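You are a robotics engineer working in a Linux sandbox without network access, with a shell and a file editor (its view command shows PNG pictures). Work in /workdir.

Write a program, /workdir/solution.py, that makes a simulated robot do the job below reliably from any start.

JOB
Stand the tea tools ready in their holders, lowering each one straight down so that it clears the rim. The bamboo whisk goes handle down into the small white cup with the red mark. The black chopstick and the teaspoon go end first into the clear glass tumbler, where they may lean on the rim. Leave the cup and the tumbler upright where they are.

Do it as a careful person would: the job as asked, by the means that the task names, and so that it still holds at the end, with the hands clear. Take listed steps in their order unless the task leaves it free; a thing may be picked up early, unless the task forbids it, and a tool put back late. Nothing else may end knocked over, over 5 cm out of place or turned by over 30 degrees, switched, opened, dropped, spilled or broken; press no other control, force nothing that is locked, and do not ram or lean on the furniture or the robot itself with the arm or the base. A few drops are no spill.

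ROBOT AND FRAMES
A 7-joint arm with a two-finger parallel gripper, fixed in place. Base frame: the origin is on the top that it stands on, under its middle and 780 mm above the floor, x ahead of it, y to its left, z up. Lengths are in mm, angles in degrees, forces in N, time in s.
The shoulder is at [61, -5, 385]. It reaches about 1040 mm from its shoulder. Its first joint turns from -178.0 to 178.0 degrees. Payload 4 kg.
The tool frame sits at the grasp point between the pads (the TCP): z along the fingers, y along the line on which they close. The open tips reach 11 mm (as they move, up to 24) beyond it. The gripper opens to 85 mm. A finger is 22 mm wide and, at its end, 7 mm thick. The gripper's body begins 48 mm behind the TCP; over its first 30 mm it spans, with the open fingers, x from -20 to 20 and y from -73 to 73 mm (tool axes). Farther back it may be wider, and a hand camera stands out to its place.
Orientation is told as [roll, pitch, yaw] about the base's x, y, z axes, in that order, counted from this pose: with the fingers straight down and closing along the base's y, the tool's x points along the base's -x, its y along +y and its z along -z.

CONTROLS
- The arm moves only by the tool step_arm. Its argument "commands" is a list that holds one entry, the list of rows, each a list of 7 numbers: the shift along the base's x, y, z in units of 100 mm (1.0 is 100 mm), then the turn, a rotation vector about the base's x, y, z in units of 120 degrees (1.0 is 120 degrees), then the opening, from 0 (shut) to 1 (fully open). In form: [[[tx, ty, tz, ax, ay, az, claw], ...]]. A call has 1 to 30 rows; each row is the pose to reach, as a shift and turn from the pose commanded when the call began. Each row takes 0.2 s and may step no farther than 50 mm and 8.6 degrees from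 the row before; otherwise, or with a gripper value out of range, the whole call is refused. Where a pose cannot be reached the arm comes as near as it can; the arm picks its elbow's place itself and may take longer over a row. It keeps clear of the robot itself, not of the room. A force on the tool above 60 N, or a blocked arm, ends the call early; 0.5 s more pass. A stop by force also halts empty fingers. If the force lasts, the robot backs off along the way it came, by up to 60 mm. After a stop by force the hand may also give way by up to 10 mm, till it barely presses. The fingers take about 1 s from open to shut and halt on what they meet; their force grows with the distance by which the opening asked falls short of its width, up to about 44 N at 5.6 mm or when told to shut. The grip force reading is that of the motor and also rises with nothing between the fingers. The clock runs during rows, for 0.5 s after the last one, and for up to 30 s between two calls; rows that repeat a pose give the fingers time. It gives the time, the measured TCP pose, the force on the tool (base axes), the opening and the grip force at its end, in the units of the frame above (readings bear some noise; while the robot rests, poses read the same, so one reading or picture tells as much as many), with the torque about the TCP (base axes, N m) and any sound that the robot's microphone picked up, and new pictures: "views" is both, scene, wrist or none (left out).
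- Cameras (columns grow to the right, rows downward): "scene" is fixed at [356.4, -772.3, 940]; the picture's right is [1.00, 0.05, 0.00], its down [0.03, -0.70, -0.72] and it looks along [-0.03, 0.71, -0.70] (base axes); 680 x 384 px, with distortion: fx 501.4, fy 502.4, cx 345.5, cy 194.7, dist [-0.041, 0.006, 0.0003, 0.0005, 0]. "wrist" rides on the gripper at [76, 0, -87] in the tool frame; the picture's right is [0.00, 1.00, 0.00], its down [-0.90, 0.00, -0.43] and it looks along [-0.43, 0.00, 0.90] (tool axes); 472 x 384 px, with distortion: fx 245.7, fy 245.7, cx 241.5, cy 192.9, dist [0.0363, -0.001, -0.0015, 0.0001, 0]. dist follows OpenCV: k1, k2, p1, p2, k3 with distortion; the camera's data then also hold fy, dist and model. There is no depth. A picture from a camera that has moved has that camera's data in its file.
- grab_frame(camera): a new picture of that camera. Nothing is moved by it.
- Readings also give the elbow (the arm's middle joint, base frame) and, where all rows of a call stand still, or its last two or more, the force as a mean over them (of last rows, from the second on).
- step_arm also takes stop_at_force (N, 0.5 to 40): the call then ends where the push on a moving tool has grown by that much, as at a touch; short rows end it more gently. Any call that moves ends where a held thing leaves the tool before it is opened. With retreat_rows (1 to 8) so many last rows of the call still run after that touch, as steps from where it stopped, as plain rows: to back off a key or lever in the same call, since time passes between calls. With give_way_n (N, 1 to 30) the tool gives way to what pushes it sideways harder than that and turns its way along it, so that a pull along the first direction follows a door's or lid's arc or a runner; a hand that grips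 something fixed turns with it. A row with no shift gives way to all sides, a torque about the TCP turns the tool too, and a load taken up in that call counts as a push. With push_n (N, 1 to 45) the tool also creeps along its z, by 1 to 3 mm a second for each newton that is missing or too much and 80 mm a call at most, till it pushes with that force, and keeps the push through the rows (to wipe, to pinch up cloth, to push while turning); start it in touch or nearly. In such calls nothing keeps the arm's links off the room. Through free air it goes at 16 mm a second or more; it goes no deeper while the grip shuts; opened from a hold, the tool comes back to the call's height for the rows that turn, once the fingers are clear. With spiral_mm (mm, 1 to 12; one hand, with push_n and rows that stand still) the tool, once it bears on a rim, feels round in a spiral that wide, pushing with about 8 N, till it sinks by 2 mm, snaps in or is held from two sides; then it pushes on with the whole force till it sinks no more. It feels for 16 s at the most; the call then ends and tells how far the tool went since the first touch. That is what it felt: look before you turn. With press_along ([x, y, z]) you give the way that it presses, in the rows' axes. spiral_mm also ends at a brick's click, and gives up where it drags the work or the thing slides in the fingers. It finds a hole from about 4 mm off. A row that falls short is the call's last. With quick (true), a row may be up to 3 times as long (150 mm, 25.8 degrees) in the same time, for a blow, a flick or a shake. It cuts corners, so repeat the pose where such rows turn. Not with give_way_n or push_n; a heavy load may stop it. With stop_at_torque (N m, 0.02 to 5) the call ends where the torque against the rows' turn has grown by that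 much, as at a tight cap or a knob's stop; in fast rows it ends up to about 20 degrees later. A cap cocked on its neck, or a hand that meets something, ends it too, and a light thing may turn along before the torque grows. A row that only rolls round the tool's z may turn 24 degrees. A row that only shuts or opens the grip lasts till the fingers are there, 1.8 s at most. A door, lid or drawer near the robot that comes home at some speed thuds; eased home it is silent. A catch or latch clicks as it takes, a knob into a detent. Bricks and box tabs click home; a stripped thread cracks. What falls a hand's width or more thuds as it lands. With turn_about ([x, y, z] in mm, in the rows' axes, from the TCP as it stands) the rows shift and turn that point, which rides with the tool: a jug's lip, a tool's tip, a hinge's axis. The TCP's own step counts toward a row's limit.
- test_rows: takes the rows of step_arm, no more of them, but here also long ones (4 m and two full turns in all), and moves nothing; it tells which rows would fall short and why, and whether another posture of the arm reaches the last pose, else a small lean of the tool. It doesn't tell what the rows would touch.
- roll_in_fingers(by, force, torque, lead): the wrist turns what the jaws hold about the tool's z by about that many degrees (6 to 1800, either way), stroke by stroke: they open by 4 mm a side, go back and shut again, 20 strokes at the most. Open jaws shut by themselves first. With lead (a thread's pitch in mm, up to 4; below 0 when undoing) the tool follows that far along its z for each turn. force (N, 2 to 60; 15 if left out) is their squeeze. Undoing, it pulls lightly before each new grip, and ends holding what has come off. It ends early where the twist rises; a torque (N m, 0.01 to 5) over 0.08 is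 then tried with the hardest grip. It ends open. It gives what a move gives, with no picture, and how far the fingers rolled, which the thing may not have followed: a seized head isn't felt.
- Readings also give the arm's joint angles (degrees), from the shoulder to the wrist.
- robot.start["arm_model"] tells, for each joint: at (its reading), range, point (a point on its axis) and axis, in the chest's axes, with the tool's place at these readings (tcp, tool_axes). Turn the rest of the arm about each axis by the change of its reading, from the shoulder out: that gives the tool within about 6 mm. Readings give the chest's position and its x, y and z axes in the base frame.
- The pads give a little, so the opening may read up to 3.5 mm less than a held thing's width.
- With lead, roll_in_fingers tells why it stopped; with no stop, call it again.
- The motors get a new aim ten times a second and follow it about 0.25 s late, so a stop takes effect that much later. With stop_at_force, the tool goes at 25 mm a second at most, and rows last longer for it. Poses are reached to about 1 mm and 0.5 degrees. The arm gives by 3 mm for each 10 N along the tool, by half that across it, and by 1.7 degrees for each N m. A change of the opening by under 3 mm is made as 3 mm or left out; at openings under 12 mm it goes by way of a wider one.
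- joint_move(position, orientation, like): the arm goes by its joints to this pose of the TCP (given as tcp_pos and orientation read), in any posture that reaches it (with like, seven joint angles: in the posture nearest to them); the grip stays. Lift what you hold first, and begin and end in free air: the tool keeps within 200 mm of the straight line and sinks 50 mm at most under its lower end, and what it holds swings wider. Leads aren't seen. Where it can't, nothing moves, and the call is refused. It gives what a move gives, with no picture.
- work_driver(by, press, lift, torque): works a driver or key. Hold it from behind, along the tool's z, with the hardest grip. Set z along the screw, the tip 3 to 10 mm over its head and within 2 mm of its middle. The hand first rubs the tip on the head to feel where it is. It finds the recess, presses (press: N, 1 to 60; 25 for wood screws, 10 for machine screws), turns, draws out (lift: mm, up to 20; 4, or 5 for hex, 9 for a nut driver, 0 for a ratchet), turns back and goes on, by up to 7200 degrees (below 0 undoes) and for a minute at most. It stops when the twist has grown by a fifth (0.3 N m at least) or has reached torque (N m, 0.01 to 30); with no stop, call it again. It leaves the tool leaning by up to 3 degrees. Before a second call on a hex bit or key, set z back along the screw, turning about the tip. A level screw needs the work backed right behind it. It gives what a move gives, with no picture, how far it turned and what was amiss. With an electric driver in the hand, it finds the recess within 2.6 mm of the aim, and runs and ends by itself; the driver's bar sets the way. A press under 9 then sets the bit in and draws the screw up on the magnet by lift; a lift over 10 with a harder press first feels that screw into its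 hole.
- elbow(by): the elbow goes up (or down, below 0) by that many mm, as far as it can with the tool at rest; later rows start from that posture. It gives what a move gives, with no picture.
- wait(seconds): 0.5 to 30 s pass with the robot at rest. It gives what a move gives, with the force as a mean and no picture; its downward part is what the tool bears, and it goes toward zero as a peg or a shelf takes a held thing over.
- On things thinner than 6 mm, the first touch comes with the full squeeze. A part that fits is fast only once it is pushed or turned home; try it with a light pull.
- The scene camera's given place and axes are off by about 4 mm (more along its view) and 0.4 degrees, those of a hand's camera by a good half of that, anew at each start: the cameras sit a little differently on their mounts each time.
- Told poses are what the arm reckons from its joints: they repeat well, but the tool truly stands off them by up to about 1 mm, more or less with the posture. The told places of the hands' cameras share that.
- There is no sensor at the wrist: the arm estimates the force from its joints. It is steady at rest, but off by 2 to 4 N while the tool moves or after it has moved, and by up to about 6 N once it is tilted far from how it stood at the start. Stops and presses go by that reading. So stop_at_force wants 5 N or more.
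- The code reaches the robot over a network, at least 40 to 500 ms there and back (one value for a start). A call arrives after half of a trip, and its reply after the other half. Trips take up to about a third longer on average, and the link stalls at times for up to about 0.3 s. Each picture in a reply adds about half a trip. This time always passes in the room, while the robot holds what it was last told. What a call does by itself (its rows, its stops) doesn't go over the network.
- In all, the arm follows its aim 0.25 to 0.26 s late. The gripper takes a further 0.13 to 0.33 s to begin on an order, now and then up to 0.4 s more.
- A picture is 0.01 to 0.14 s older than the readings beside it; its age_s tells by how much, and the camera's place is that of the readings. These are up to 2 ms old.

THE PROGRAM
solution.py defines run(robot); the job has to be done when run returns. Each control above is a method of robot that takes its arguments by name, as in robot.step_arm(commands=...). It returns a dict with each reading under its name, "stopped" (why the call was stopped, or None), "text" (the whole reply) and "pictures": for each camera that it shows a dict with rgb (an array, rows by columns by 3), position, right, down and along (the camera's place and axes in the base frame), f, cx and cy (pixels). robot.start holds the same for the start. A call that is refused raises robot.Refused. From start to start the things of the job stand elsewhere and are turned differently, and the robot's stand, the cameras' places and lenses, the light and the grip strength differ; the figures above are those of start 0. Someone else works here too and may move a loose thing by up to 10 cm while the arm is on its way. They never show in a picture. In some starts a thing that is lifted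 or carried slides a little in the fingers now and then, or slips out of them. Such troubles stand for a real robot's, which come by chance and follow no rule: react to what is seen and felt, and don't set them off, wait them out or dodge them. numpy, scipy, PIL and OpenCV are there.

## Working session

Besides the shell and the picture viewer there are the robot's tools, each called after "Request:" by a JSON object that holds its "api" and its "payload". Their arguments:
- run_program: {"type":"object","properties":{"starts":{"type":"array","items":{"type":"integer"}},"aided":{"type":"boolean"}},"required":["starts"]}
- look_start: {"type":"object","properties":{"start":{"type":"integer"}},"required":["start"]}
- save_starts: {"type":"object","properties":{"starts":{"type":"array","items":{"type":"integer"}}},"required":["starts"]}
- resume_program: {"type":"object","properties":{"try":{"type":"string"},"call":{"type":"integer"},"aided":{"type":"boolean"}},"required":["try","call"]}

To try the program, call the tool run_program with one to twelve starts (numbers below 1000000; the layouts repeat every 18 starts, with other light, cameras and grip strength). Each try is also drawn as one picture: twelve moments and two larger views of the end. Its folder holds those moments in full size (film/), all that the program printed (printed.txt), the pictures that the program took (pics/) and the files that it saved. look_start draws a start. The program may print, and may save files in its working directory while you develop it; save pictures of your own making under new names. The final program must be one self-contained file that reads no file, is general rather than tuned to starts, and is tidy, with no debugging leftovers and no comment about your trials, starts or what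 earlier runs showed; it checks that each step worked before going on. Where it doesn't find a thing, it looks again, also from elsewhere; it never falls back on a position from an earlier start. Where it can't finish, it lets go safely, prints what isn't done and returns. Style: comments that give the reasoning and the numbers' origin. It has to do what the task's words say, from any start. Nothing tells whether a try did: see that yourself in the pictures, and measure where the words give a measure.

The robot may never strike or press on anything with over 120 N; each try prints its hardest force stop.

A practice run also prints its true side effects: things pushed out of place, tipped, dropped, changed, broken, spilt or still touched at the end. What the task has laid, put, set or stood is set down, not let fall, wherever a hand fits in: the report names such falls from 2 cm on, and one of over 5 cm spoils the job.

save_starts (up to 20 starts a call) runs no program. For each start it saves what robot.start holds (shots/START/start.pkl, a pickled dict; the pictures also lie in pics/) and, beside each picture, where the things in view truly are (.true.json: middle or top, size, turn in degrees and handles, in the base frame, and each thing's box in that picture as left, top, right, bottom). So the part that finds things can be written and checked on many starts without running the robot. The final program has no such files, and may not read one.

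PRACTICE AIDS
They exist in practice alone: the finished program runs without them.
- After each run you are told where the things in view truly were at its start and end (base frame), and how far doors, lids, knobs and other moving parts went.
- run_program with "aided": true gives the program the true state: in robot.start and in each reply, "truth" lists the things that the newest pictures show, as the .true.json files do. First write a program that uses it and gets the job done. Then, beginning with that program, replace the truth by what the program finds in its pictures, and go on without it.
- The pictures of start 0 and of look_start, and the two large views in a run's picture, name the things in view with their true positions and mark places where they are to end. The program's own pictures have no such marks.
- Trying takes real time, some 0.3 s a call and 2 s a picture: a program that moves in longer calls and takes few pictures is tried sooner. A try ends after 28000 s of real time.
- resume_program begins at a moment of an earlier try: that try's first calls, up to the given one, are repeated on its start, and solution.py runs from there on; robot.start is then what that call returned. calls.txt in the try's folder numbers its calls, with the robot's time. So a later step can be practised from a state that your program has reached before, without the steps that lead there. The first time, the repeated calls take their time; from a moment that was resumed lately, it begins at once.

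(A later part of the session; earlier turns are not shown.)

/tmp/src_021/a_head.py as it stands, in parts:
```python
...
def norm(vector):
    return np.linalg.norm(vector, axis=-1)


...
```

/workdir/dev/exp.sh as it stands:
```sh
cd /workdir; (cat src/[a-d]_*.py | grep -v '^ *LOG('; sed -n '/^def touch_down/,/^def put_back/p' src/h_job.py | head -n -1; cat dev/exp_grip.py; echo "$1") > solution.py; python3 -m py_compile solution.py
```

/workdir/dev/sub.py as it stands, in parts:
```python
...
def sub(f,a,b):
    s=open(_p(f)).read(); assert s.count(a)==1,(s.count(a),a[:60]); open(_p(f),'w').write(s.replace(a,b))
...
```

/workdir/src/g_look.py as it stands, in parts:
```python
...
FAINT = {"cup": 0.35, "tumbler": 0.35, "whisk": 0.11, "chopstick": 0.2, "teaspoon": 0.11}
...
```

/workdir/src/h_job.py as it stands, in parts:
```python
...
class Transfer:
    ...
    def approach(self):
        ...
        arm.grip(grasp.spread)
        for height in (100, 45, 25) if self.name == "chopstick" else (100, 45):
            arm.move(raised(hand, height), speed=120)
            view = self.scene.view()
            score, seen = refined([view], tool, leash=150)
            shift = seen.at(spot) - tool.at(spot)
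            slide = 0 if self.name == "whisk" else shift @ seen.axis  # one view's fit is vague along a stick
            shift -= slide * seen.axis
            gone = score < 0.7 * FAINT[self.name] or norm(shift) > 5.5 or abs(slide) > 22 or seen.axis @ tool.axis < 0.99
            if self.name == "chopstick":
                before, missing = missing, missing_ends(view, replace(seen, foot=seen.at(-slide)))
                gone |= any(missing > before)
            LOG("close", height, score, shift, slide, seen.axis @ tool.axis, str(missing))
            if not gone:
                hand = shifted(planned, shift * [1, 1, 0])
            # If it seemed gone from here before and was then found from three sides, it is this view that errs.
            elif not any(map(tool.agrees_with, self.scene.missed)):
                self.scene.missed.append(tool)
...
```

```bash
cd /workdir; python3 - <<'E'
import sys
sys.path.insert(0,'dev')
from sub import *
sub('src/h_job.py','''            gone = score < 0.7 * FAINT[self.name] or norm(shift) > 5.5 or abs(slide) > 22 or seen.axis @ tool.axis < 0.99
''','''            moved = norm(shift) > 5.5 or abs(slide) > 22 or seen.axis @ tool.axis < 0.99
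            gone = moved or score < 0.7 * FAINT[self.name]
''')
E
awk 'length>120{print FILENAME": "FNR": "length}' src/*.py; sh dev/build.sh; cat src/a_head.py src/b_things.py src/c_arm.py
```

```text
1707 solution.py
"""Stand the whisk in the small cup, then the chopstick and the teaspoon in the tumbler.

The hand camera sweeps the counter, and shapes of known size are matched to its pictures.
Each tool is then handled in a loop of look, plan, move and look again, so a tool that was
shifted, upturned or lost from the fingers is simply found and taken anew.

Lengths are in mm and angles in degrees, in the base frame; the counter is the plane z = 0.
A hand pose is (x, y, z, heading, tilt, lean). The heading is the way that the camera's side of
the hand faces; it is not wrapped, as it also tells how the wrist is wound. The tilt swings the
fingers from straight down toward the heading, and the lean swings them to the left of it.
Most functions take whole arrays of poses or points, so that many options are weighed at once.
"""
import copy
import itertools
from collections import Counter
from contextlib import suppress
from dataclasses import dataclass, replace
from functools import cache, cached_property

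import cv2
import numpy as np
from scipy import ndimage
from scipy.spatial.transform import Rotation

UP = np.array([0.0, 0.0, 1.0])


# ---------------------------------------------------------------- geometry

def level(heading):
    """The level unit vector at this heading."""
    angle = np.radians(heading)
    return np.stack([np.cos(angle), np.sin(angle), 0 * angle], -1)


def bearing(vector):
    return np.degrees(np.arctan2(vector[..., 1], vector[..., 0]))


def wrap(angle):
    return (angle + 180) % 360 - 180


def norm(vector):
    return np.linalg.norm(vector, axis=-1)


def dot(a, b):
    return np.einsum("...i,...i", a, b)


def unit(vector):
    return vector / norm(vector)[..., None]


def frame(axis):
    """Three axes, as rows, of which the last is this one."""
    side = unit(np.cross(axis, [0.6, 0.5, 0.62]))  # any slant that nothing lies along will do
    return np.stack([side, np.cross(axis, side), axis], -2)


def axes(pose):
    """The hand's x, y and z axes, as columns."""
    angles = pose[..., [3, 5, 4]] * [1, 1, -1]
    turn = Rotation.from_euler("ZXY", angles.reshape(-1, 3), degrees=True)
    return turn.as_matrix().reshape(*angles.shape, 3) * [1, -1, -1]


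def pose_of(point, turn, about):
    """The pose at this point with these axes; about is a heading near to it."""
    heading = about + wrap(bearing(turn[..., 1]) + 90 - about)
    tilt, lean = np.degrees([np.arctan2(turn[..., 2, 0], -turn[..., 2, 2]), np.arcsin(-turn[..., 2, 1])])
    return np.concatenate([point, np.stack([heading, tilt, lean], -1)], -1)


def attitude(heading, tilt, lean):
    return axes(np.array([0, 0, 0, heading, tilt, lean]))


def turn_between(old, new):
    """The rotation vector that takes the old axes to the new ones."""
    return Rotation.from_matrix(new @ old.swapaxes(-1, -2)).as_rotvec(degrees=True)


def shifted(pose, shift):
    return pose + np.concatenate([shift, 0 * shift], -1)


def raised(pose, by):
    return shifted(pose, np.multiply.outer(by, UP))


def way(*poses):
    """The poses in a row; arrays of poses give as many ways."""
    return np.stack(np.broadcast_arrays(*poses), -2)


def subdivide(ways, shift, turn):
    """The ways, without their first pose, in steps of at most this shift and turn."""
    poses, steps = np.moveaxis(ways, -2, 0), []
    for a, b in zip(poses, poses[1:]):
        count = max(norm((b - a)[..., :3]).max() / shift, abs(b - a)[..., 3:].sum(-1).max() / turn, 1)
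        steps.extend(np.linspace(a, b, int(np.ceil(count)) + 1)[1:])
    return way(*steps)


def rods(*rows):
    """Balls (x, y, z, radius) that fill rods (start, end, radius) and their mirror images in y."""
    balls = np.vstack([np.linspace((*a, r), (*b, r), int(norm(np.subtract(b, a)) / (r + 4)) + 2) for a, b, r in rows])
    return np.unique(np.vstack([balls, balls * [1, -1, 1, 1]]), axis=0)


def carried(points, poses):
    """Where points that are set out in the hand's axes come to be at each of the poses."""
    return poses[..., None, :3] + points[:, :3] @ axes(poses).swapaxes(-1, -2)


# ---------------------------------------------------------------- the things

# Outlines as (distance from the foot, radius), measured on the things. The foot of a tool is
# the end that should go down: the whisk's handle, the chopstick's tip, the spoon's bowl.
OUTLINES = {
    "whisk": ((0, 10.5), (51, 11.5), (70, 20), (84, 26), (95, 29), (108, 26)),
    "chopstick": ((0, 1.8), (115, 2.8), (230, 3.5)),
    "teaspoon": ((0, 2), (6, 9), (15, 13.5), (25, 14.5), (36, 12), (47, 3), (70, 3), (132, 4.7), (140, 3)),
    "cup": ((0, 24), (45, 26)),
    "tumbler": ((0, 35), (92, 40)),
    "cup stack": ((0, 32), (105, 49), (198, 49)),
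    "mixing bowl": ((0, 70), (50, 112), (98, 135)),
    "tea bowl": ((0, 40), (25, 60), (59, 62)),
    "dish": ((0, 25), (25, 42)),
}
BAND, CROWN = 52, 95  # from the whisk's foot to its black band, and to where it is widest
HOLDERS = {"whisk": "cup", "chopstick": "tumbler", "teaspoon": "tumbler"}  # the job, in its order
FLOORS = {"cup": 5.0, "tumbler": 12.0}  # height of a holder's inner floor
WALL = 2.5  # thickness of a holder's wall
RESTING = {"chopstick": 3.0, "teaspoon": 6.0}  # height of the axis of a tool that lies
# (distance from the foot, height) that the pads must get under to hold a tool that lies; a spoon arches.
WAISTS = {"chopstick": OUTLINES["chopstick"], "teaspoon": ((55, 9.5), (128, 0))}
FAR = 75  # distances beyond this are of no interest


@cache
def distance_table(name):
    """Distances to a thing by (along its axis + FAR, out from its axis); holders are hollow."""
    outline = np.array(OUTLINES[name])
    along, out = np.mgrid[-FAR:outline[-1, 0] + FAR, :outline[:, 1].max() + FAR]
    depth = np.interp(along, *outline.T, left=-1, right=-1) - out
    return ndimage.distance_transform_edt((depth < 0) | ((depth > WALL) & (along > FLOORS.get(name, np.inf))))


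@dataclass(frozen=True, eq=False)
class Thing:
    """A thing's place: its foot and the unit vector from there to its other end."""

    name: str
    foot: np.ndarray
    axis: np.ndarray
    flipped: bool = False  # the other end counts as the foot

    @property
    def length(self):
        return OUTLINES[self.name][-1][0]

    @property
    def middle(self):
        return self.at(self.length / 2)

    @cached_property
    def balls(self):
        """Balls that fill a tool, from its foot along -z and with its width along y."""
        along = np.arange(2, self.length, 7)
        radii = self.radius(along)
        thick = np.minimum(radii, 5 if self.name == "teaspoon" else along + 4)  # a spoon is flat
        return rods(*[((0, 0, -s), (0, r - t, -s), t) for s, r, t in zip(along, radii, thick)])

    def at(self, along):
        return self.foot + np.multiply.outer(along, self.axis)

    def radius(self, along):
        return np.interp(self.length - along if self.flipped else along, *np.transpose(OUTLINES[self.name]))

    def beside(self, points):
        """How far the points are from an upright vessel, seen from above."""
        return norm((points - self.foot)[..., :2]) - self.radius(self.length)

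    def agrees_with(self, other):
        """Whether two finds are of the same place, to within three times what a fit may be off."""
        return self.name == other.name and norm(self.middle - other.middle) < 10 and self.axis @ other.axis > 0.98

    def stands_in(self, holder):
        """Whether a tool is as the job wants it: a stick on either end, the whisk upright on its handle."""
        if self.name == "whisk":  # its crown is at most 11 off the cup's axis; leaning on the rim, at least 26
            return self.axis[2] > 0 and norm((self.at(CROWN) - holder.foot)[:2]) < 19
        return abs(self.axis[2]) > 0.6 and holder.beside(self.at(0 if self.axis[2] > 0 else self.length)) < 5

    def hull(self, margin):
        """Rings of points round the thing, this far out from it."""
        rings = [level(np.arange(0, 360, 15)) * (radius + margin) + along * UP for along, radius in OUTLINES[self.name]]
        return self.foot + np.vstack(rings) @ frame(self.axis)

    def rim(self, margin):
        """A vessel's rim as short convex pieces, each given by points this far out from it."""
        ring = self.at(self.length) + (self.radius(self.length) - WALL / 2) * level(np.arange(0, 361, 20))
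        ball = margin * np.vstack([level(np.arange(0, 360, 45)), UP, -UP])
        return [np.vstack([a + ball, b + ball]) for a, b in itertools.pairwise(ring)]

    def other_way(self):
        return Thing(self.name, self.at(self.length), -self.axis, not self.flipped)

    def distance(self, points):
        if self.flipped:
            return self.other_way().distance(points)
        table, offset = distance_table(self.name), points - self.foot
        along = offset @ self.axis
        out = np.sqrt(abs(dot(offset, offset) - along ** 2))
        return table[np.clip(along + FAR + 0.5, 0, len(table) - 1).astype(int),
                     np.minimum(out + 0.5, table.shape[1] - 1).astype(int)]


def lying_whisk(middle, heading):
    """A whisk on its side, crown toward the heading: it rests on its handle's end and its crown."""
    slope = np.arctan((29 - 10.5) / CROWN)
    axis = np.cos(slope) * level(heading) + np.sin(slope) * UP
    return Thing("whisk", np.r_[(middle - 54 * axis)[:2], 10.5], axis)


# ---------------------------------------------------------------- the arm

OPEN = 85.0
CLEAR_Z = 240.0  # over the tallest things: the cup stack, and the chopstick once it is in the tumbler
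WRIST = 310.0  # from the TCP back to the wrist's middle, by the arm model


class Setback(Exception):
    """A step did not work out; the caller looks again and makes a new attempt."""


def finger_reach(width):
    """How far the tips stand beyond the TCP: they swing on links of 57, from 11 (open) to 24."""
    return min(24.0, np.sqrt(57.2 ** 2 - (width / 2 - 5) ** 2) - 32)


@cache
def hand_balls(width):
    """The hand at this opening, measured in side views of it."""
    pad, tip = width / 2, finger_reach(width)
    knuckle = (9, min(54 + 0.17 * width, 60), -64 - 0.3 * width)
    return rods(
        *[((x, pad + 3, tip - 3), (x, pad + 3, tip - 34), 4) for x in (-8, 8)],  # pads
        ((0, pad + 6, tip - 10), (0, pad + 6, tip - 42), 7),  # their backs
        *[((x, pad + 24, tip - 51), (x, *knuckle[1:]), 8) for x in (-9, 9)],  # outer links
        *[((x, pad + 6, tip - 46), (x, 13, -77), 8) for x in (-12, 12)],  # inner links
        ((0, 8, -68), (0, 22, -88), 20),  # palm
        *[((x, 0, -115), (x, y, -115), 12) for x, y in ((-20, 20), (0, 28), (20, 20))],  # the body's edge
        ((0, 0, -142), (0, 0, -260), 41),  # body
        ((0, 0, -285), (0, 0, -WRIST - 25), 50),  # wrist
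        ((-43, 0, -97), (-43, 0, -112), 17),  # plug
        ((82, 0, -102), (82, 0, -102), 20),  # hand camera
        ((45, 0, -122), (62, 0, -113), 8),  # its strut
        *[((x, 10, -156), (x, 32, -156), 17) for x in (48, 66)])  # the arm's own camera housing


def lowest(pose):
    """The height of the hand's lowest point, whatever its opening."""
    balls = np.vstack([hand_balls(0), hand_balls(OPEN)])
    return (carried(balls, pose)[..., 2] - balls[:, 3]).min(-1)


def overhead(pose):
    """The pose over this one at which the hand can travel over all things."""
    return raised(pose, np.maximum(CLEAR_Z - lowest(pose), 0))


class Kinematics:
    """Foretells the joint angles along ways: the arm moves its joints as little as it can."""

    def __init__(self, start):
        self.model = {key: np.array(value, float) for key, value in start["arm_model"].items()}
        self.chest = np.array(start["chest position"]), np.array(start["chest axes"]).T
        self.shoulder = self.forward(self.model["at"][None])[2][0, 1]

    def forward(self, joints):
        """For rows of joint angles: the TCP, the tool's axes, and each joint's point and axis."""
        model, shift = self.model, self.chest[0]
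        turn = np.tile(self.chest[1], (len(joints), 1, 1))
        points, spins = [], []
        for point, axis, angles in zip(model["point"], model["axis"], (joints - model["at"]).T):
            points.append(turn @ point + shift)
            spins.append(turn @ axis)
            turn = turn @ Rotation.from_rotvec(np.outer(angles, axis), degrees=True).as_matrix()
            shift = points[-1] - turn @ point
        return turn @ model["tcp"] + shift, turn @ model["tool_axes"].T, np.stack(points, 1), np.stack(spins, 1)

    def follow(self, joints, ways):
        """The joints at each way's end, and the least room to a joint's end along it."""
        joints, room = np.tile(joints, (len(ways), 1)), np.full(len(ways), np.inf)
        low, high = self.model["range"].T
        for poses in np.moveaxis(subdivide(ways, 60, 20), 1, 0):
            aim = axes(poses)
            for _ in range(2):
                tcp, tool, points, spins = self.forward(joints)
                effect = np.concatenate([np.cross(spins, tcp[:, None] - points) / 1000, spins], 2)
                error = np.c_[(poses[:, :3] - tcp) / 1000, np.radians(turn_between(tool, aim))]
                step = effect @ np.linalg.solve(effect.swapaxes(1, 2) @ effect + 1e-6 * np.eye(6), error[..., None])
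                joints += np.degrees(step[..., 0])
            # A straight elbow is where the reach ends, so it counts as an end 10 degrees early.
            room = np.c_[room, joints - low, high - joints, joints[:, 3] - 12].min(1)
            # No good either: a step that does not settle, or an elbow that comes down to the things.
            room[(abs(step).max((1, 2)) > 0.14) | (points[:, 3, 2] < CLEAR_Z + 125)] = -1
        return joints, room


class Arm:
    """Moves the hand through poses, and keeps track of the pose last commanded."""

    def __init__(self, robot):
        self.robot = robot
        self.kinematics = Kinematics(robot.start)
        self.reading = robot.start
        self.width = min(self.reading["opening"], OPEN)
        self.trail = []  # the poses passed since the fingers last moved
        # With the last joint at zero, the camera's side of the hand faces away from the shoulder.
        self.pose = pose_of(*self.measured, self.outward(self.measured[0]) + self.joints[6])

    @property
    def joints(self):
        return np.array(self.reading["joint angles"], float)

    @property
    def measured(self):
        """The TCP and the tool's axes as last read."""
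        turn = Rotation.from_euler("xyz", self.reading["orientation"], degrees=True)
        return np.array(self.reading["tcp_pos"]), turn.as_matrix() * [-1, 1, -1]

    @property
    def holding(self):
        """Whether something keeps the fingers from the opening that was asked."""
        return self.reading["opening"] > self.width + 1

    def outward(self, point):
        return bearing(point[..., :3] - self.kinematics.shoulder)

    def windings(self, poses):
        """(index, whole turns to add) for each way to wind the wrist to one of these poses.

        The last joint turns 175 either way, and the elbow adds a little to that.
        """
        turns = 360 * np.arange(-2, 3)
        index, which = np.nonzero(abs((poses[:, 3] - self.outward(poses))[:, None] + turns) < 195)
        return index, np.outer(turns[which], [0, 0, 0, 1, 0, 0])

    def rows(self, poses):
        shift, turn = poses[:, :3] - self.pose[:3], turn_between(axes(self.pose), axes(poses))
        return [np.c_[shift / 100, turn / 120, np.full(len(poses), self.width / OPEN)].tolist()]

    def move(self, *poses, speed=200.0, feel=None):
        """Go through the poses at this speed (mm/s). With feel (N), tell whether a touch ended it."""
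        steps = subdivide(way(self.pose, *poses), speed * 0.2, min(8.0, speed / 15))
        options = {"stop_at_force": feel} if feel else {}
        # 20 rows of 8 degrees stay under the half turn at which a rotation vector wraps.
        for part in np.split(steps, range(20, len(steps), 20)):
            rows = self.rows(part)
            if not feel and "would fall short" in self.robot.test_rows(commands=rows):
                raise Setback("the way is out of reach")
            self.reading = self.robot.step_arm(commands=rows, **options)
            tcp, tool = self.measured
            reason = self.reading["stopped"] or ("out of reach" if "out of reach" in self.reading["text"] else None)
            if reason or norm(tcp - part[-1, :3]) > 5 or norm(turn_between(tool, axes(part[-1]))) > 3:
                self.pose = pose_of(tcp, tool, part[len(part) // 2, 3])  # after a stop, rows count from here
                self.trail.extend(part[:abs(part - self.pose).sum(1).argmin()])
                if feel and (not reason or "force" in reason):  # a light thing may hold the tool up short of a stop
                    return True
                raise Setback(f"the move ended early ({reason or 'it fell short'})")
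            self.pose = part[-1]
            self.trail.extend(part)
        return False

    def grip(self, width):
        if width != self.width:
            self.width, self.trail = width, [self.pose]
            self.reading = self.robot.step_arm(commands=self.rows(way(*[self.pose] * 3)))

    def crossings(self, goals):
        """Ways up and over the things to above the goals, with their last joints and their room.

        Where the straight way strains a joint, the hand does its turning at half reach instead.
        """
        start, goals, shoulder = overhead(self.pose), overhead(goals), self.kinematics.shoulder
        options = []
        for pull in (0, 1):
            inner = [shifted(pose, pull * (shoulder + 480 * level(self.outward(pose)) - pose[..., :3]) * [1, 1, 0])
                     for pose in (start, goals)]
            ways = way(self.pose, start, *inner, goals)
            options.append((ways, *self.kinematics.follow(self.joints, ways)))
        better = (options[0][2] < 8) & (options[1][2] >= options[0][2])
        for straight, pulled in zip(*options):
            straight[better] = pulled[better]
        return options[0]

    def travel(self, goal):
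        """Go to above the goal. If something stops the hand, it draws back to where it was free."""
        _, start, *onward = self.crossings(goal[None])[0][0]
        try:
            self.move(start, *onward)
        except Setback:
            self.move(start)
            raise

    def raise_elbow(self):
        """The elbow drifts sideways as the hand turns; on top it leaves the joints most room."""
        if abs(self.joints[2]) > 15:
            self.reading = self.robot.elbow(by=300)
```

```bash
cd /workdir; cat src/d_plan.py
```

```text
# ---------------------------------------------------------------- planning

LEAST_GAP, GOOD_GAP = 3.0, 20.0  # things are placed to about 3, so a smaller gap may be none
LEAST_ROOM, GOOD_ROOM = 2.0, 15.0  # degrees left to a joint's end


def penalty(value, least, good):
    """Nothing from good on, 10 at least, and ruled out below that."""
    return np.where(value < least, np.inf, 10 * (np.maximum(good - value, 0) / (good - least)) ** 2)


def gaps(balls, ways, things):
    """For each way, the least gap between the things and balls that ride along it."""
    centres = carried(balls, ways).reshape(-1, 3)
    distance = np.full(len(centres), float(FAR))
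    x, y, z = centres.T.astype(np.float32, order="C")
    for thing in things:
        ends, wide = thing.at([0, thing.length]), FAR + max(radius for _, radius in OUTLINES[thing.name])
        low, high = ends.min(0) - wide, ends.max(0) + [wide, wide, FAR]
        near = np.flatnonzero((x > low[0]) & (x < high[0]) & (y > low[1]) & (y < high[1]) & (z < high[2]))
        distance[near] = np.minimum(distance[near], thing.distance(centres[near]))
    return (distance.reshape(*ways.shape[:-1], -1) - balls[:, 3]).min((-1, -2))


def column(poses, height):
    """The ways straight up from the poses."""
    return raised(poses[..., None, :], np.linspace(0, height, int(height / 25) + 2))


@dataclass(frozen=True)
class Grasp:
    """How a tool sits in the hand.

    A held tool has a pose like the hand's, with its foot in the place of the TCP and the way from
    its top to its foot in the place of the fingers: tilt 0 is upright, 90 is lying foot ahead.
    """

    thing: Thing
    along: float  # from the foot to the point on the tool's axis that is between the pads
    seat: tuple  # where that point is in the hand's axes
    bend: float  # the hand's tilt when the tool is upright
    skew: float = 0.0  # and its lean

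    @property
    def kind(self):
        return self.thing.flipped, round(self.bend / 10), self.skew

    @property
    def by_crown(self):
        return self.thing.name == "whisk" and not self.thing.flipped

    @property
    def width(self):
        return 2 * self.thing.radius(self.along)

    @property
    def spread(self):
        """The opening for coming and going: it leaves 8 a side, twice what the camera may be off."""
        return 2 * round(self.width / 2) + 16

    @cached_property
    def fan(self):
        """The room that the tool takes up if it slides round in the fingers, by up to 16 degrees."""
        turns, pivot = Rotation.from_euler("y", [[-16], [-8], [0], [8], [16]], degrees=True), -self.along * UP
        balls = self.thing.balls
        return np.vstack([np.c_[turn.apply(balls[:, :3] - pivot) + pivot, balls[:, 3]] for turn in turns])

    @cached_property
    def turn(self):
        return attitude(0, 0, 0).T @ attitude(0, self.bend, self.skew)

    def hand(self, pose):
        """The hand's pose for this pose of the tool."""
        tool = axes(pose)
        hand = tool @ self.turn
        return pose_of(pose[..., :3] - self.along * tool[..., 2] - hand @ self.seat, hand, pose[..., 3])

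    def pose(self, hand):
        """The tool's pose for this pose of the hand."""
        tool = axes(hand) @ self.turn.T
        return pose_of(hand[:3] + axes(hand) @ self.seat + self.along * tool[:, 2], tool, hand[3])

    def held(self, hand):
        """Where the tool is with the hand at this pose."""
        pose = self.pose(hand)
        thing = replace(self.thing, foot=pose[:3], axis=-axes(pose)[:, 2])
        return thing.other_way() if thing.flipped else thing

    def as_seen(self, tool, hand):
        """The grasp as it has turned out, if that is where the tool is with the hand at this pose."""
        x, y, z = -tool.axis @ axes(hand)
        seat = (tool.at(self.along) - hand[:3]) @ axes(hand)
        return Grasp(tool, self.along, tuple(seat), *np.degrees([np.arctan2(-x, z), np.arcsin(y)]))

    def leaving(self, hand):
        """The hand's way out from this pose: backward off a stick, and then up."""
        back = shifted(hand, -axes(hand)[..., 2] * (0 if self.thing.name == "whisk" else 40))
        return way(hand, back, overhead(back))


def resting_pose(thing, heading, lean=0.0):
    """A tool's pose where it rests, as near as can be to this heading and lean."""
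    x = unit(np.cross(thing.axis, attitude(heading, 0, lean)[:, 1]))
    return pose_of(thing.foot, np.stack([x, np.cross(x, thing.axis), -thing.axis], -1), heading)


def pinches(stick):
    """(cost, grasp, the tool's pose) for the ways to pinch the chopstick or the spoon where it lies.

    The lowest corner of the pads is set on the counter, and has to get under the stick's waist.
    The camera sees best from the foot's side. A lean, which lifts one pad, is only for tight spots.
    """
    leans = np.array([0, -5, 5, -10, 10, -15, 15])
    for tool, side in itertools.product((stick, stick.other_way()), (1, -1)):
        poses = [resting_pose(tool, bearing(-side * tool.axis), lean) for lean in leans]
        for along, tilt in itertools.product(range(26, stick.length - 20, 12), range(0, 60, 10)):
            if max(tool.radius(along + np.array([-13, 13]))) > tool.radius(along) + 2:
                continue  # where the spoon flares, the pads would slide off
            angle = np.radians(tilt)
            depth = finger_reach(0) - (RESTING[stick.name] - 11 * np.sin(angle)) / np.cos(angle)
            grasp = Grasp(tool, along, (0, 0, depth), side * (tilt - 90))
            waist = np.interp(norm(tool.at(along + 10) - stick.foot), *np.transpose(WAISTS[stick.name]))
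            # Leaning, the hand rests on the outer edge of one open finger, 6 behind its pad.
            bites = waist - ((grasp.spread + grasp.width) / 2 + 6) * abs(np.sin(np.radians(leans)))
            costs = penalty(bites, 0.2, 3) + abs(leans) / 1.5 + 3 * (side < 0)
            yield from zip(costs, itertools.repeat(grasp), poses)


def stick_grasps(stick):
    """The pinches that will do to stand a stick in the tumbler; either end may go first.

    The hand has to swing by a right angle, so it best takes the stick tilted 25 degrees one way and
    ends 65 the other way. It takes it well up from the foot, to stay over the tumbler's rim, but not
    by the flat end of the spoon's handle, which rolls over between the pads. Bowl up, the spoon is top-heavy.
    """
    least, best, most, backward = (100, 136, 185, 1) if stick.name == "chopstick" else (68, 92, 100, 8)
    for cost, grasp, pose in pinches(stick):
        if least < grasp.along < most:
            cost += backward * grasp.thing.flipped + ((grasp.along - best) / 25) ** 2
            yield cost + ((abs(grasp.bend) - 65) / 18) ** 2, grasp, pose


def crown_grasps(whisk):
    """(cost, grasp, the tool's pose) for the whisk by its crown, which leaves the handle free for the cup.

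    The crown is round enough to be taken aslant. With the hand bent back, its camera sees the handle too.
    """
    if whisk.axis[2] > 0.7:
        poses, bends = [(0, resting_pose(whisk, heading)) for heading in range(0, 360, 20)], range(-40, 50, 10)
    else:
        poses = [((lean / 10) ** 2, resting_pose(whisk, bearing(side * whisk.axis), lean))
                 for side in (1, -1) for lean in range(-16, 17, 8)]
        bends = (*range(-80, -15, 10), *range(20, 85, 10))
    for bend, skew in itertools.product(bends, (0, -9, 9, -17, 17)):
        grasp = Grasp(whisk, CROWN, (0, 0, 5), bend, skew)
        cost = ((bend + 15) / 25) ** 2 + 2 * (0 < bend < 60) + (skew / 8) ** 2
        for extra, pose in poses:
            yield cost + extra + ((pose[4] + bend) / 40) ** 2, grasp, pose


def handle_grasps(whisk):
    """The same by its handle, to take it to a free spot if its crown is underneath or hemmed in."""
    tool = whisk.other_way()
    if tool.axis[2] > 0.7:
        poses, bends = [(0, resting_pose(tool, heading)) for heading in range(0, 360, 15)], range(-25, 90, 10)
    else:  # at a lean of 15, the lower finger just clears the counter
        poses = [(15 + (lean / 8) ** 2, resting_pose(tool, bearing(tool.axis), lean)) for lean in (0, -8, 8, -15, 15)]
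        bends = range(55, 150, 10)
    for bend in bends:
        grasp = Grasp(tool, 80, (0, 0, 15), bend)
        for cost, pose in poses:
            yield cost + ((pose[4] + bend) / 30) ** 2, grasp, pose


def all_grasps(tool):
    if tool.name != "whisk":
        yield from stick_grasps(tool)
        return
    if tool.axis[2] > -0.7:
        yield from crown_grasps(tool)
    if tool.axis[2] < 0.7:
        yield from handle_grasps(tool)


@dataclass(frozen=True, eq=False)
class Plan:
    """The tool's poses: it is carried along route, sinks to down, leans to final and is let go."""

    cost: float
    grasp: Grasp
    route: np.ndarray
    down: np.ndarray
    final: np.ndarray
    dragged: bool = False  # it is only drawn over the counter, from where it lies to down

    def checked(self):
        if self is NO_PLAN:
            raise Setback("there is no clear way to take it to its place")
        return self


NO_PLAN = Plan(np.inf, None, None, None, None)


def cheapest(*plans):
    return min([NO_PLAN, *plans], key=lambda plan: plan.cost)


class Planner:
    """Chooses a grasp, a way and a place that the arm reaches and that keep off all else."""

    def __init__(self, arm, scene, tool, holder, tried):
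        self.arm, self.scene, self.tool, self.holder = arm, scene, tool, holder
        self.tried = tried.copy()  # how often each kind of grasp was used on this tool before
        self.others = [thing for thing in scene.things() if thing.name not in (tool.name, holder.name)]
        self.things = [*self.others, holder]
        self.places, self.on_counter = cache(self.places), cache(self.on_counter)

    def hand_cost(self, ways, grasp):
        """The cost of the hand's nearness to things along the ways, and of its first pose's reach."""
        first, balls = ways[..., 0, :], hand_balls(grasp.spread)
        body = balls if grasp.by_crown else balls[balls[:, 2] < -25]  # else the tips may touch the counter
        # Flat things such as gloves, up to 16 high, are not mapped: all behind the fingers stays over that.
        over = carried(body, first)[..., 2] - body[:, 3] - 16 * (body[:, 2] < -80)
        gap = np.minimum(gaps(balls, ways, self.things), over.min(-1))
        wrist = first[..., :3] - WRIST * axes(first)[..., 2]
        # The room beyond the work is not mapped, so the wrist should not swing out into it.
        spare = np.maximum(norm(first[..., :2]), 600) + 60 - norm(wrist[..., :2])
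        # The two long links, 420 and 315, put the wrist 250 to 730 from the shoulder.
        reach = 240 - abs(norm(wrist - self.arm.kinematics.shoulder) - 490)
        return penalty(gap, LEAST_GAP, GOOD_GAP) + penalty(spare, 0, 50) + penalty(reach, 0, 10)

    def winding_cost(self, hands):
        return ((hands[..., 3] - self.arm.outward(hands)) / 150) ** 2

    def held_cost(self, ways, grasp):
        """The cost of the nearness to things of a tool that leaves its place by these ways, and of the hand.

        Where the tool rests on or against a thing, their shapes may overlap. That much does not count.
        """
        start, ways, balls = ways[0, :1], subdivide(ways, 12, 12), grasp.thing.balls
        gap = np.min([gaps(balls, ways, [thing]) - min(gaps(balls, start, [thing]), 0) for thing in self.things], 0)
        hand_gap = gaps(hand_balls(round(grasp.width)), grasp.hand(ways), self.things)
        return penalty(gap, -2, 12) + penalty(hand_gap, 1, 10)

    def clear_picks(self, options):
        """(cost, grasp, the tool's pose) for those of the options that leave the hand room to come down.

        Kinds of grasp that were tried before cost more, so as not to fail alike.
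        """
        for grasp, group in itertools.groupby(options, lambda option: option[1]):
            costs, _, starts = map(np.array, zip(*group))
            hands = grasp.hand(starts)
            costs = costs + 3 * self.tried[grasp.kind] + self.hand_cost(column(hands, 180), grasp)
            for i, turns in zip(*self.arm.windings(hands)):
                if np.isfinite(costs[i]):
                    yield costs[i] + self.winding_cost(hands[i] + turns), grasp, starts[i] + turns

    def picks(self, options, outlook):
        """(promise, cost, grasp, the tool's pose, the joints) for the options that the arm can take, best first.

        The promise is the cost so far and the least that is still to come, which outlook tells for a grasp.
        """
        picks = [(cost + outlook(grasp), cost, grasp, start) for cost, grasp, start in self.clear_picks(options)]
        picks = sorted((pick for pick in picks if np.isfinite(pick[0])), key=lambda pick: pick[0])[:300]
        if not picks:
            return []
        promises, costs, grasps, starts = zip(*picks)
        hands = np.array([grasp.hand(start) for grasp, start in zip(grasps, starts)])
        ways = np.concatenate([self.arm.crossings(hands)[0], hands[:, None]], 1)
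        joints, room = self.arm.kinematics.follow(self.arm.joints, ways)
        strain = penalty(room, LEAST_ROOM, GOOD_ROOM)
        picks = zip(strain + promises, strain + costs, grasps, starts, joints)
        return sorted(picks, key=lambda pick: pick[0])[:np.isfinite(strain).sum()]

    def in_cup(self):
        """The headings are finely spaced: beside a tall thing and at full reach, few of them will do."""
        downs = np.array([(*self.holder.at(FLOORS["cup"]), heading, 0, 0) for heading in range(0, 360, 5)])
        return np.zeros(len(downs)), downs

    def in_tumbler(self, grasp):
        """For each heading, the spots where the tool sinks farthest from the wall and what is in it."""
        floor = self.holder.at(FLOORS["tumbler"])
        shifts = [(0, 0), *itertools.product((9, 17), range(0, 360, 45))]
        downs = np.array([[(*floor + out * level(h + turn), h, 0, 0) for out, turn in shifts]
                          for h in range(0, 360, 15)])
        sinking = raised(downs[..., None, :], np.arange(20, 100, 12))
        costs = (penalty(gaps(grasp.thing.balls, sinking, [self.holder]), 4, 18)
                 + penalty(gaps(grasp.thing.balls, sinking, self.others), -4, 10))
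        rows, best = np.arange(len(downs))[:, None], np.argsort(costs, 1, kind="stable")[:, :2]
        return costs[rows, best].ravel(), downs[rows, best].reshape(-1, 6)

    def on_counter(self, flipped):
        """Free spots for a whisk that has to be gripped anew. This detour costs more with each attempt.

        Held by its handle, it is best laid down where the hand can then get at its crown. Failing
        that, it is stood on its crown again. Standing it where it stood before would be of no use.
        """
        spots = list(itertools.product(self.scene.free_spots(self.things, self.tool.middle), range(0, 360, 30)))
        downs = np.array([(*spot, heading, 0, 0) for spot, heading in spots])
        useless = (abs(self.tool.axis[2]) > 0.99) & (norm(downs[:, :2] - self.tool.foot[:2]) < 45)
        costs = np.where(useless, np.inf, 30.0 * flipped)
        if flipped:
            lying = [(lying_whisk(spot, heading + 180), heading) for spot, heading in spots]
            regrasp = Grasp(self.tool, CROWN, (0, 0, 5), -60)
            hands = regrasp.hand(np.array([resting_pose(whisk, heading) for whisk, heading in lying]))
            costs = np.r_[costs, 2 * self.hand_cost(column(hands, 180), regrasp)]
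            downs = np.vstack([downs, [resting_pose(whisk.other_way(), heading) for whisk, heading in lying]])
        room = gaps(replace(self.tool, flipped=flipped).balls, downs[:, None], self.things)
        costs += penalty(room, 10, 60) + norm(downs[:, :3] - self.tool.middle) / 30
        return 18 + 15 * self.tried.total() + costs, downs

    def descent(self, down):
        """The tool's poses on its way to down: 24 over the rim, just inside it, and over its spot.

        It passes the tumbler's rim in the middle, which leaves most room if it has slid in the fingers.
        """
        over = raised(down, self.holder.length - FLOORS[self.holder.name])
        middle = shifted(over, (self.holder.foot - over[..., :3]) * [1, 1, 0] * (self.holder.name == "tumbler"))
        return raised(middle, 24), raised(middle, -12), raised(over, -20)

    def places(self, grasp):
        """The costs and the tool's poses of the places that leave the hand room."""
        if self.tool.name != "whisk":
            costs, downs = self.in_tumbler(grasp)
        elif grasp.thing.flipped:
            costs, downs = self.on_counter(True)
        else:
            costs, downs = map(np.concatenate, zip(self.in_cup(), self.on_counter(False)))
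        hands, upward = grasp.hand(downs), way(downs, downs, *self.descent(downs)[::-1])
        costs = costs + self.hand_cost(grasp.hand(subdivide(upward, 25, 20)), grasp)
        index, turns = self.arm.windings(hands)
        return costs[index] + self.winding_cost(hands[index] + turns), downs[index] + turns

    def lift(self, grasp, start):
        """(cost, the tool's pose) once it is off the counter: drawn aside, if anything overhangs it."""
        out, toward = np.array([(0, 0), *itertools.product((25, 60), range(0, 360, 45))]).T
        lifted = shifted(raised(start, 30 - out / 4), out[:, None] * level(toward))
        costs = out / 15 + self.held_cost(way(start, lifted, raised(lifted, 170)), grasp)
        return costs.min(), lifted[costs.argmin()]

    def route(self, grasp, start, down, joints):
        """(cost, the tool's poses, the joints at down): low and over the counter, in case it slips."""
        above = self.descent(down)[0]
        extra, swerve = np.array(list(itertools.product((0, 20, 55, 100, 165, 200), range(-180, 181, 60)))).T
        first, last = raised(start, above[2] - start[2] + extra), raised(above, extra)
        middle = shifted((first + last) / 2, np.outer(swerve, level(bearing(down - start) + 90)))
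        across = subdivide(way(first, middle, last), 25, 12)
        centres = carried(np.array([[0, 0, -self.tool.length / 2]]), across)[..., 0, :]
        routes = way(first, *np.moveaxis(across, 1, 0), above)
        joints, room = self.arm.kinematics.follow(joints, grasp.hand(subdivide(way(
            start, start, first, middle, last, down), 60, 20)))
        gap = np.minimum(gaps(grasp.fan, across, self.things),
                         gaps(hand_balls(round(grasp.width)), grasp.hand(across), self.things))
        costs = (extra / 30 + abs(swerve) / 90 + 10 * np.mean(~self.scene.on_counter(centres), 1)
                 + penalty(gap, LEAST_GAP + 8, GOOD_GAP) + penalty(room, LEAST_ROOM, GOOD_ROOM))
        best = costs.argmin()
        return costs[best], routes[best], joints[best]

    def leanings(self, grasp, down):
        """(cost, the tool's pose) for ways to lean it in the tumbler, so that it does not topple there.

        A tool comes to rest with its foot at the wall and its stem on the rim across from it. The
        hand takes it most of that way and stops short of both, so as not to push the light glass.
        The chopstick is best turned toward or from the arm and away from the spoon: the hand has to
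        come from the side with the spoon, and then the spoon's flat faces it.
        """
        holder, floor = self.holder, FLOORS["tumbler"]
        yield (6.0 if self.tool.name == "chopstick" else 2.0), down  # the spoon's middle would sink by just 10
        foot_room = holder.radius(floor) - WALL - grasp.thing.radius(15) - 6
        rim_room = holder.radius(holder.length) - WALL - 6
        for toward, share in itertools.product(range(0, 360, 30), (1, 0.5, 0)):
            foot = down[:3] + share * (holder.at(floor) - foot_room * level(toward) - down[:3])
            axis = unit(holder.at(holder.length) + rim_room * level(toward) - foot)
            cost = 1 - share
            if self.tool.name == "chopstick":
                spoon = next((thing for thing in self.others if thing.name == "teaspoon"), holder)
                cost += 3 * (1 - share) + 3 * (level(toward) @ level(self.arm.outward(foot) + 90)) ** 2
                cost += penalty(norm((foot + 200 * axis - spoon.middle)[:2]), 0, 160)
            yield cost, resting_pose(Thing(self.tool.name, foot, axis), down[3])

    def release(self, grasp, down, joints):
        """(cost, the tool's pose) for letting go, with a clear way out."""
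        options = self.leanings(grasp, down) if self.holder.name == "tumbler" else [(0.0, down)]
        costs, finals = map(np.array, zip(*options))
        leaning, out = subdivide(way(down, finals), 8, 8), grasp.leaving(grasp.hand(finals))
        hands = np.concatenate([grasp.hand(leaning), subdivide(out, 25, 20)], 1)
        _, room = self.arm.kinematics.follow(joints, np.concatenate([hands[:, :1], out], 1))
        costs = (costs + penalty(gaps(hand_balls(grasp.spread), hands, self.things), LEAST_GAP, GOOD_GAP) / 2
                 + penalty(gaps(grasp.thing.balls, leaning, self.others), -4, 4) + penalty(room, LEAST_ROOM, GOOD_ROOM))
        return costs.min(), finals[costs.argmin()]

    def delivery(self, cost, grasp, lead, joints):
        """Plans for the two most promising places, for a tool that first goes through the poses of lead."""
        costs, downs = self.places(grasp)
        costs, downs = cost + costs[np.isfinite(cost + costs)], downs[np.isfinite(cost + costs)]
        if not len(downs):
            return
        start, height = lead[-1], self.holder.length
        ways = subdivide(way(start, start, raised(start, height), raised(downs, height), downs), 60, 20)
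        _, room = self.arm.kinematics.follow(joints, grasp.hand(ways))
        costs = costs + abs(downs[:, 3] - start[3]) / 120
        for i in np.argsort(costs + penalty(room, -1, GOOD_ROOM) * 3)[:2]:
            route_cost, route, there = self.route(grasp, start, downs[i], joints)
            if np.isfinite(route_cost):
                release_cost, final = self.release(grasp, downs[i], there)
                yield Plan(costs[i] + route_cost + release_cost, grasp, way(*lead, *route), downs[i], final)

    def onward(self, grasp):
        """The best plan for a tool that is in the hand already."""
        return cheapest(*self.delivery(0, grasp, [grasp.pose(self.arm.pose)], self.arm.joints)).checked()

    def carry(self):
        """The best plan to take the tool up and carry it to a place.

        Grasps are worked out in full in the order of their promise: the more of them, the worse the best plan so far.
        """
        best, weighed = NO_PLAN, Counter()
        picks = self.picks(all_grasps(self.tool), lambda grasp: self.places(grasp)[0].min())
        for promise, cost, grasp, start, joints in picks:
            if promise >= best.cost - 3 or weighed.total() >= min(3 + best.cost / 3, 40):
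                break
            kind = grasp.kind, start[3] // 180
            if weighed[kind] < (1 if best.grasp else 2):
                weighed[kind] += 1
                lift_cost, lifted = self.lift(grasp, start)
                best = cheapest(best, *self.delivery(cost + lift_cost, grasp, [start, lifted], joints))
        return best

    def drags(self):
        """For each of some places round a stick, the best plan to draw it there over the counter; any pinch will do.

        The more open a place is, the better. It has to be near the work, as flat things beyond are not mapped.
        """
        out, toward = np.array(list(itertools.product((45, 90, 135), range(0, 360, 30)))).T
        shifts = out[:, None] * level(bearing(self.tool.axis) + toward)
        ends = self.tool.at([0, self.tool.length]) + shifts[:, None]
        spare = np.where(self.scene.on_counter(ends, 0), 160 - self.scene.off_work(ends), -1).min(1)
        options = []
        for _, cost, grasp, start, joints in self.picks(pinches(self.tool), lambda _: 0)[:6]:
            downs = shifted(start, shifts)
            _, room = self.arm.kinematics.follow(joints, grasp.hand(way(start, downs)))
            costs = (cost + 4 + out / 45 + penalty(spare, 0, 60) + penalty(room, LEAST_ROOM, GOOD_ROOM)
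                     + self.held_cost(way(start, downs), grasp) + self.hand_cost(column(grasp.hand(downs), 180), grasp)
                     + penalty(gaps(grasp.thing.balls, column(downs, 100), self.things), 0, 70))
            options.append([Plan(cost, grasp, way(start), down, down, True) for cost, down in zip(costs, downs)])
        return [cheapest(*plans) for plans in zip(*options)]

    def plan(self):
        """The best next move. To drag a stick costs 5 or more, and to carry it from an open place about 10."""
        best = self.carry()
        if self.tool.name != "whisk" and best.cost > 15:
            for drag in sorted(self.drags(), key=lambda plan: plan.cost)[:4]:
                if drag.cost < best.cost:
                    moved = drag.grasp.held(drag.grasp.hand(drag.down))
                    onward = Planner(self.arm, self.scene, moved, self.holder, self.tried).carry()
                    # With no way on from there it is still better than nothing, as a second drag may do.
                    best = cheapest(best, replace(drag, cost=drag.cost + min(onward.cost, 100)))
        return best.checked()
```

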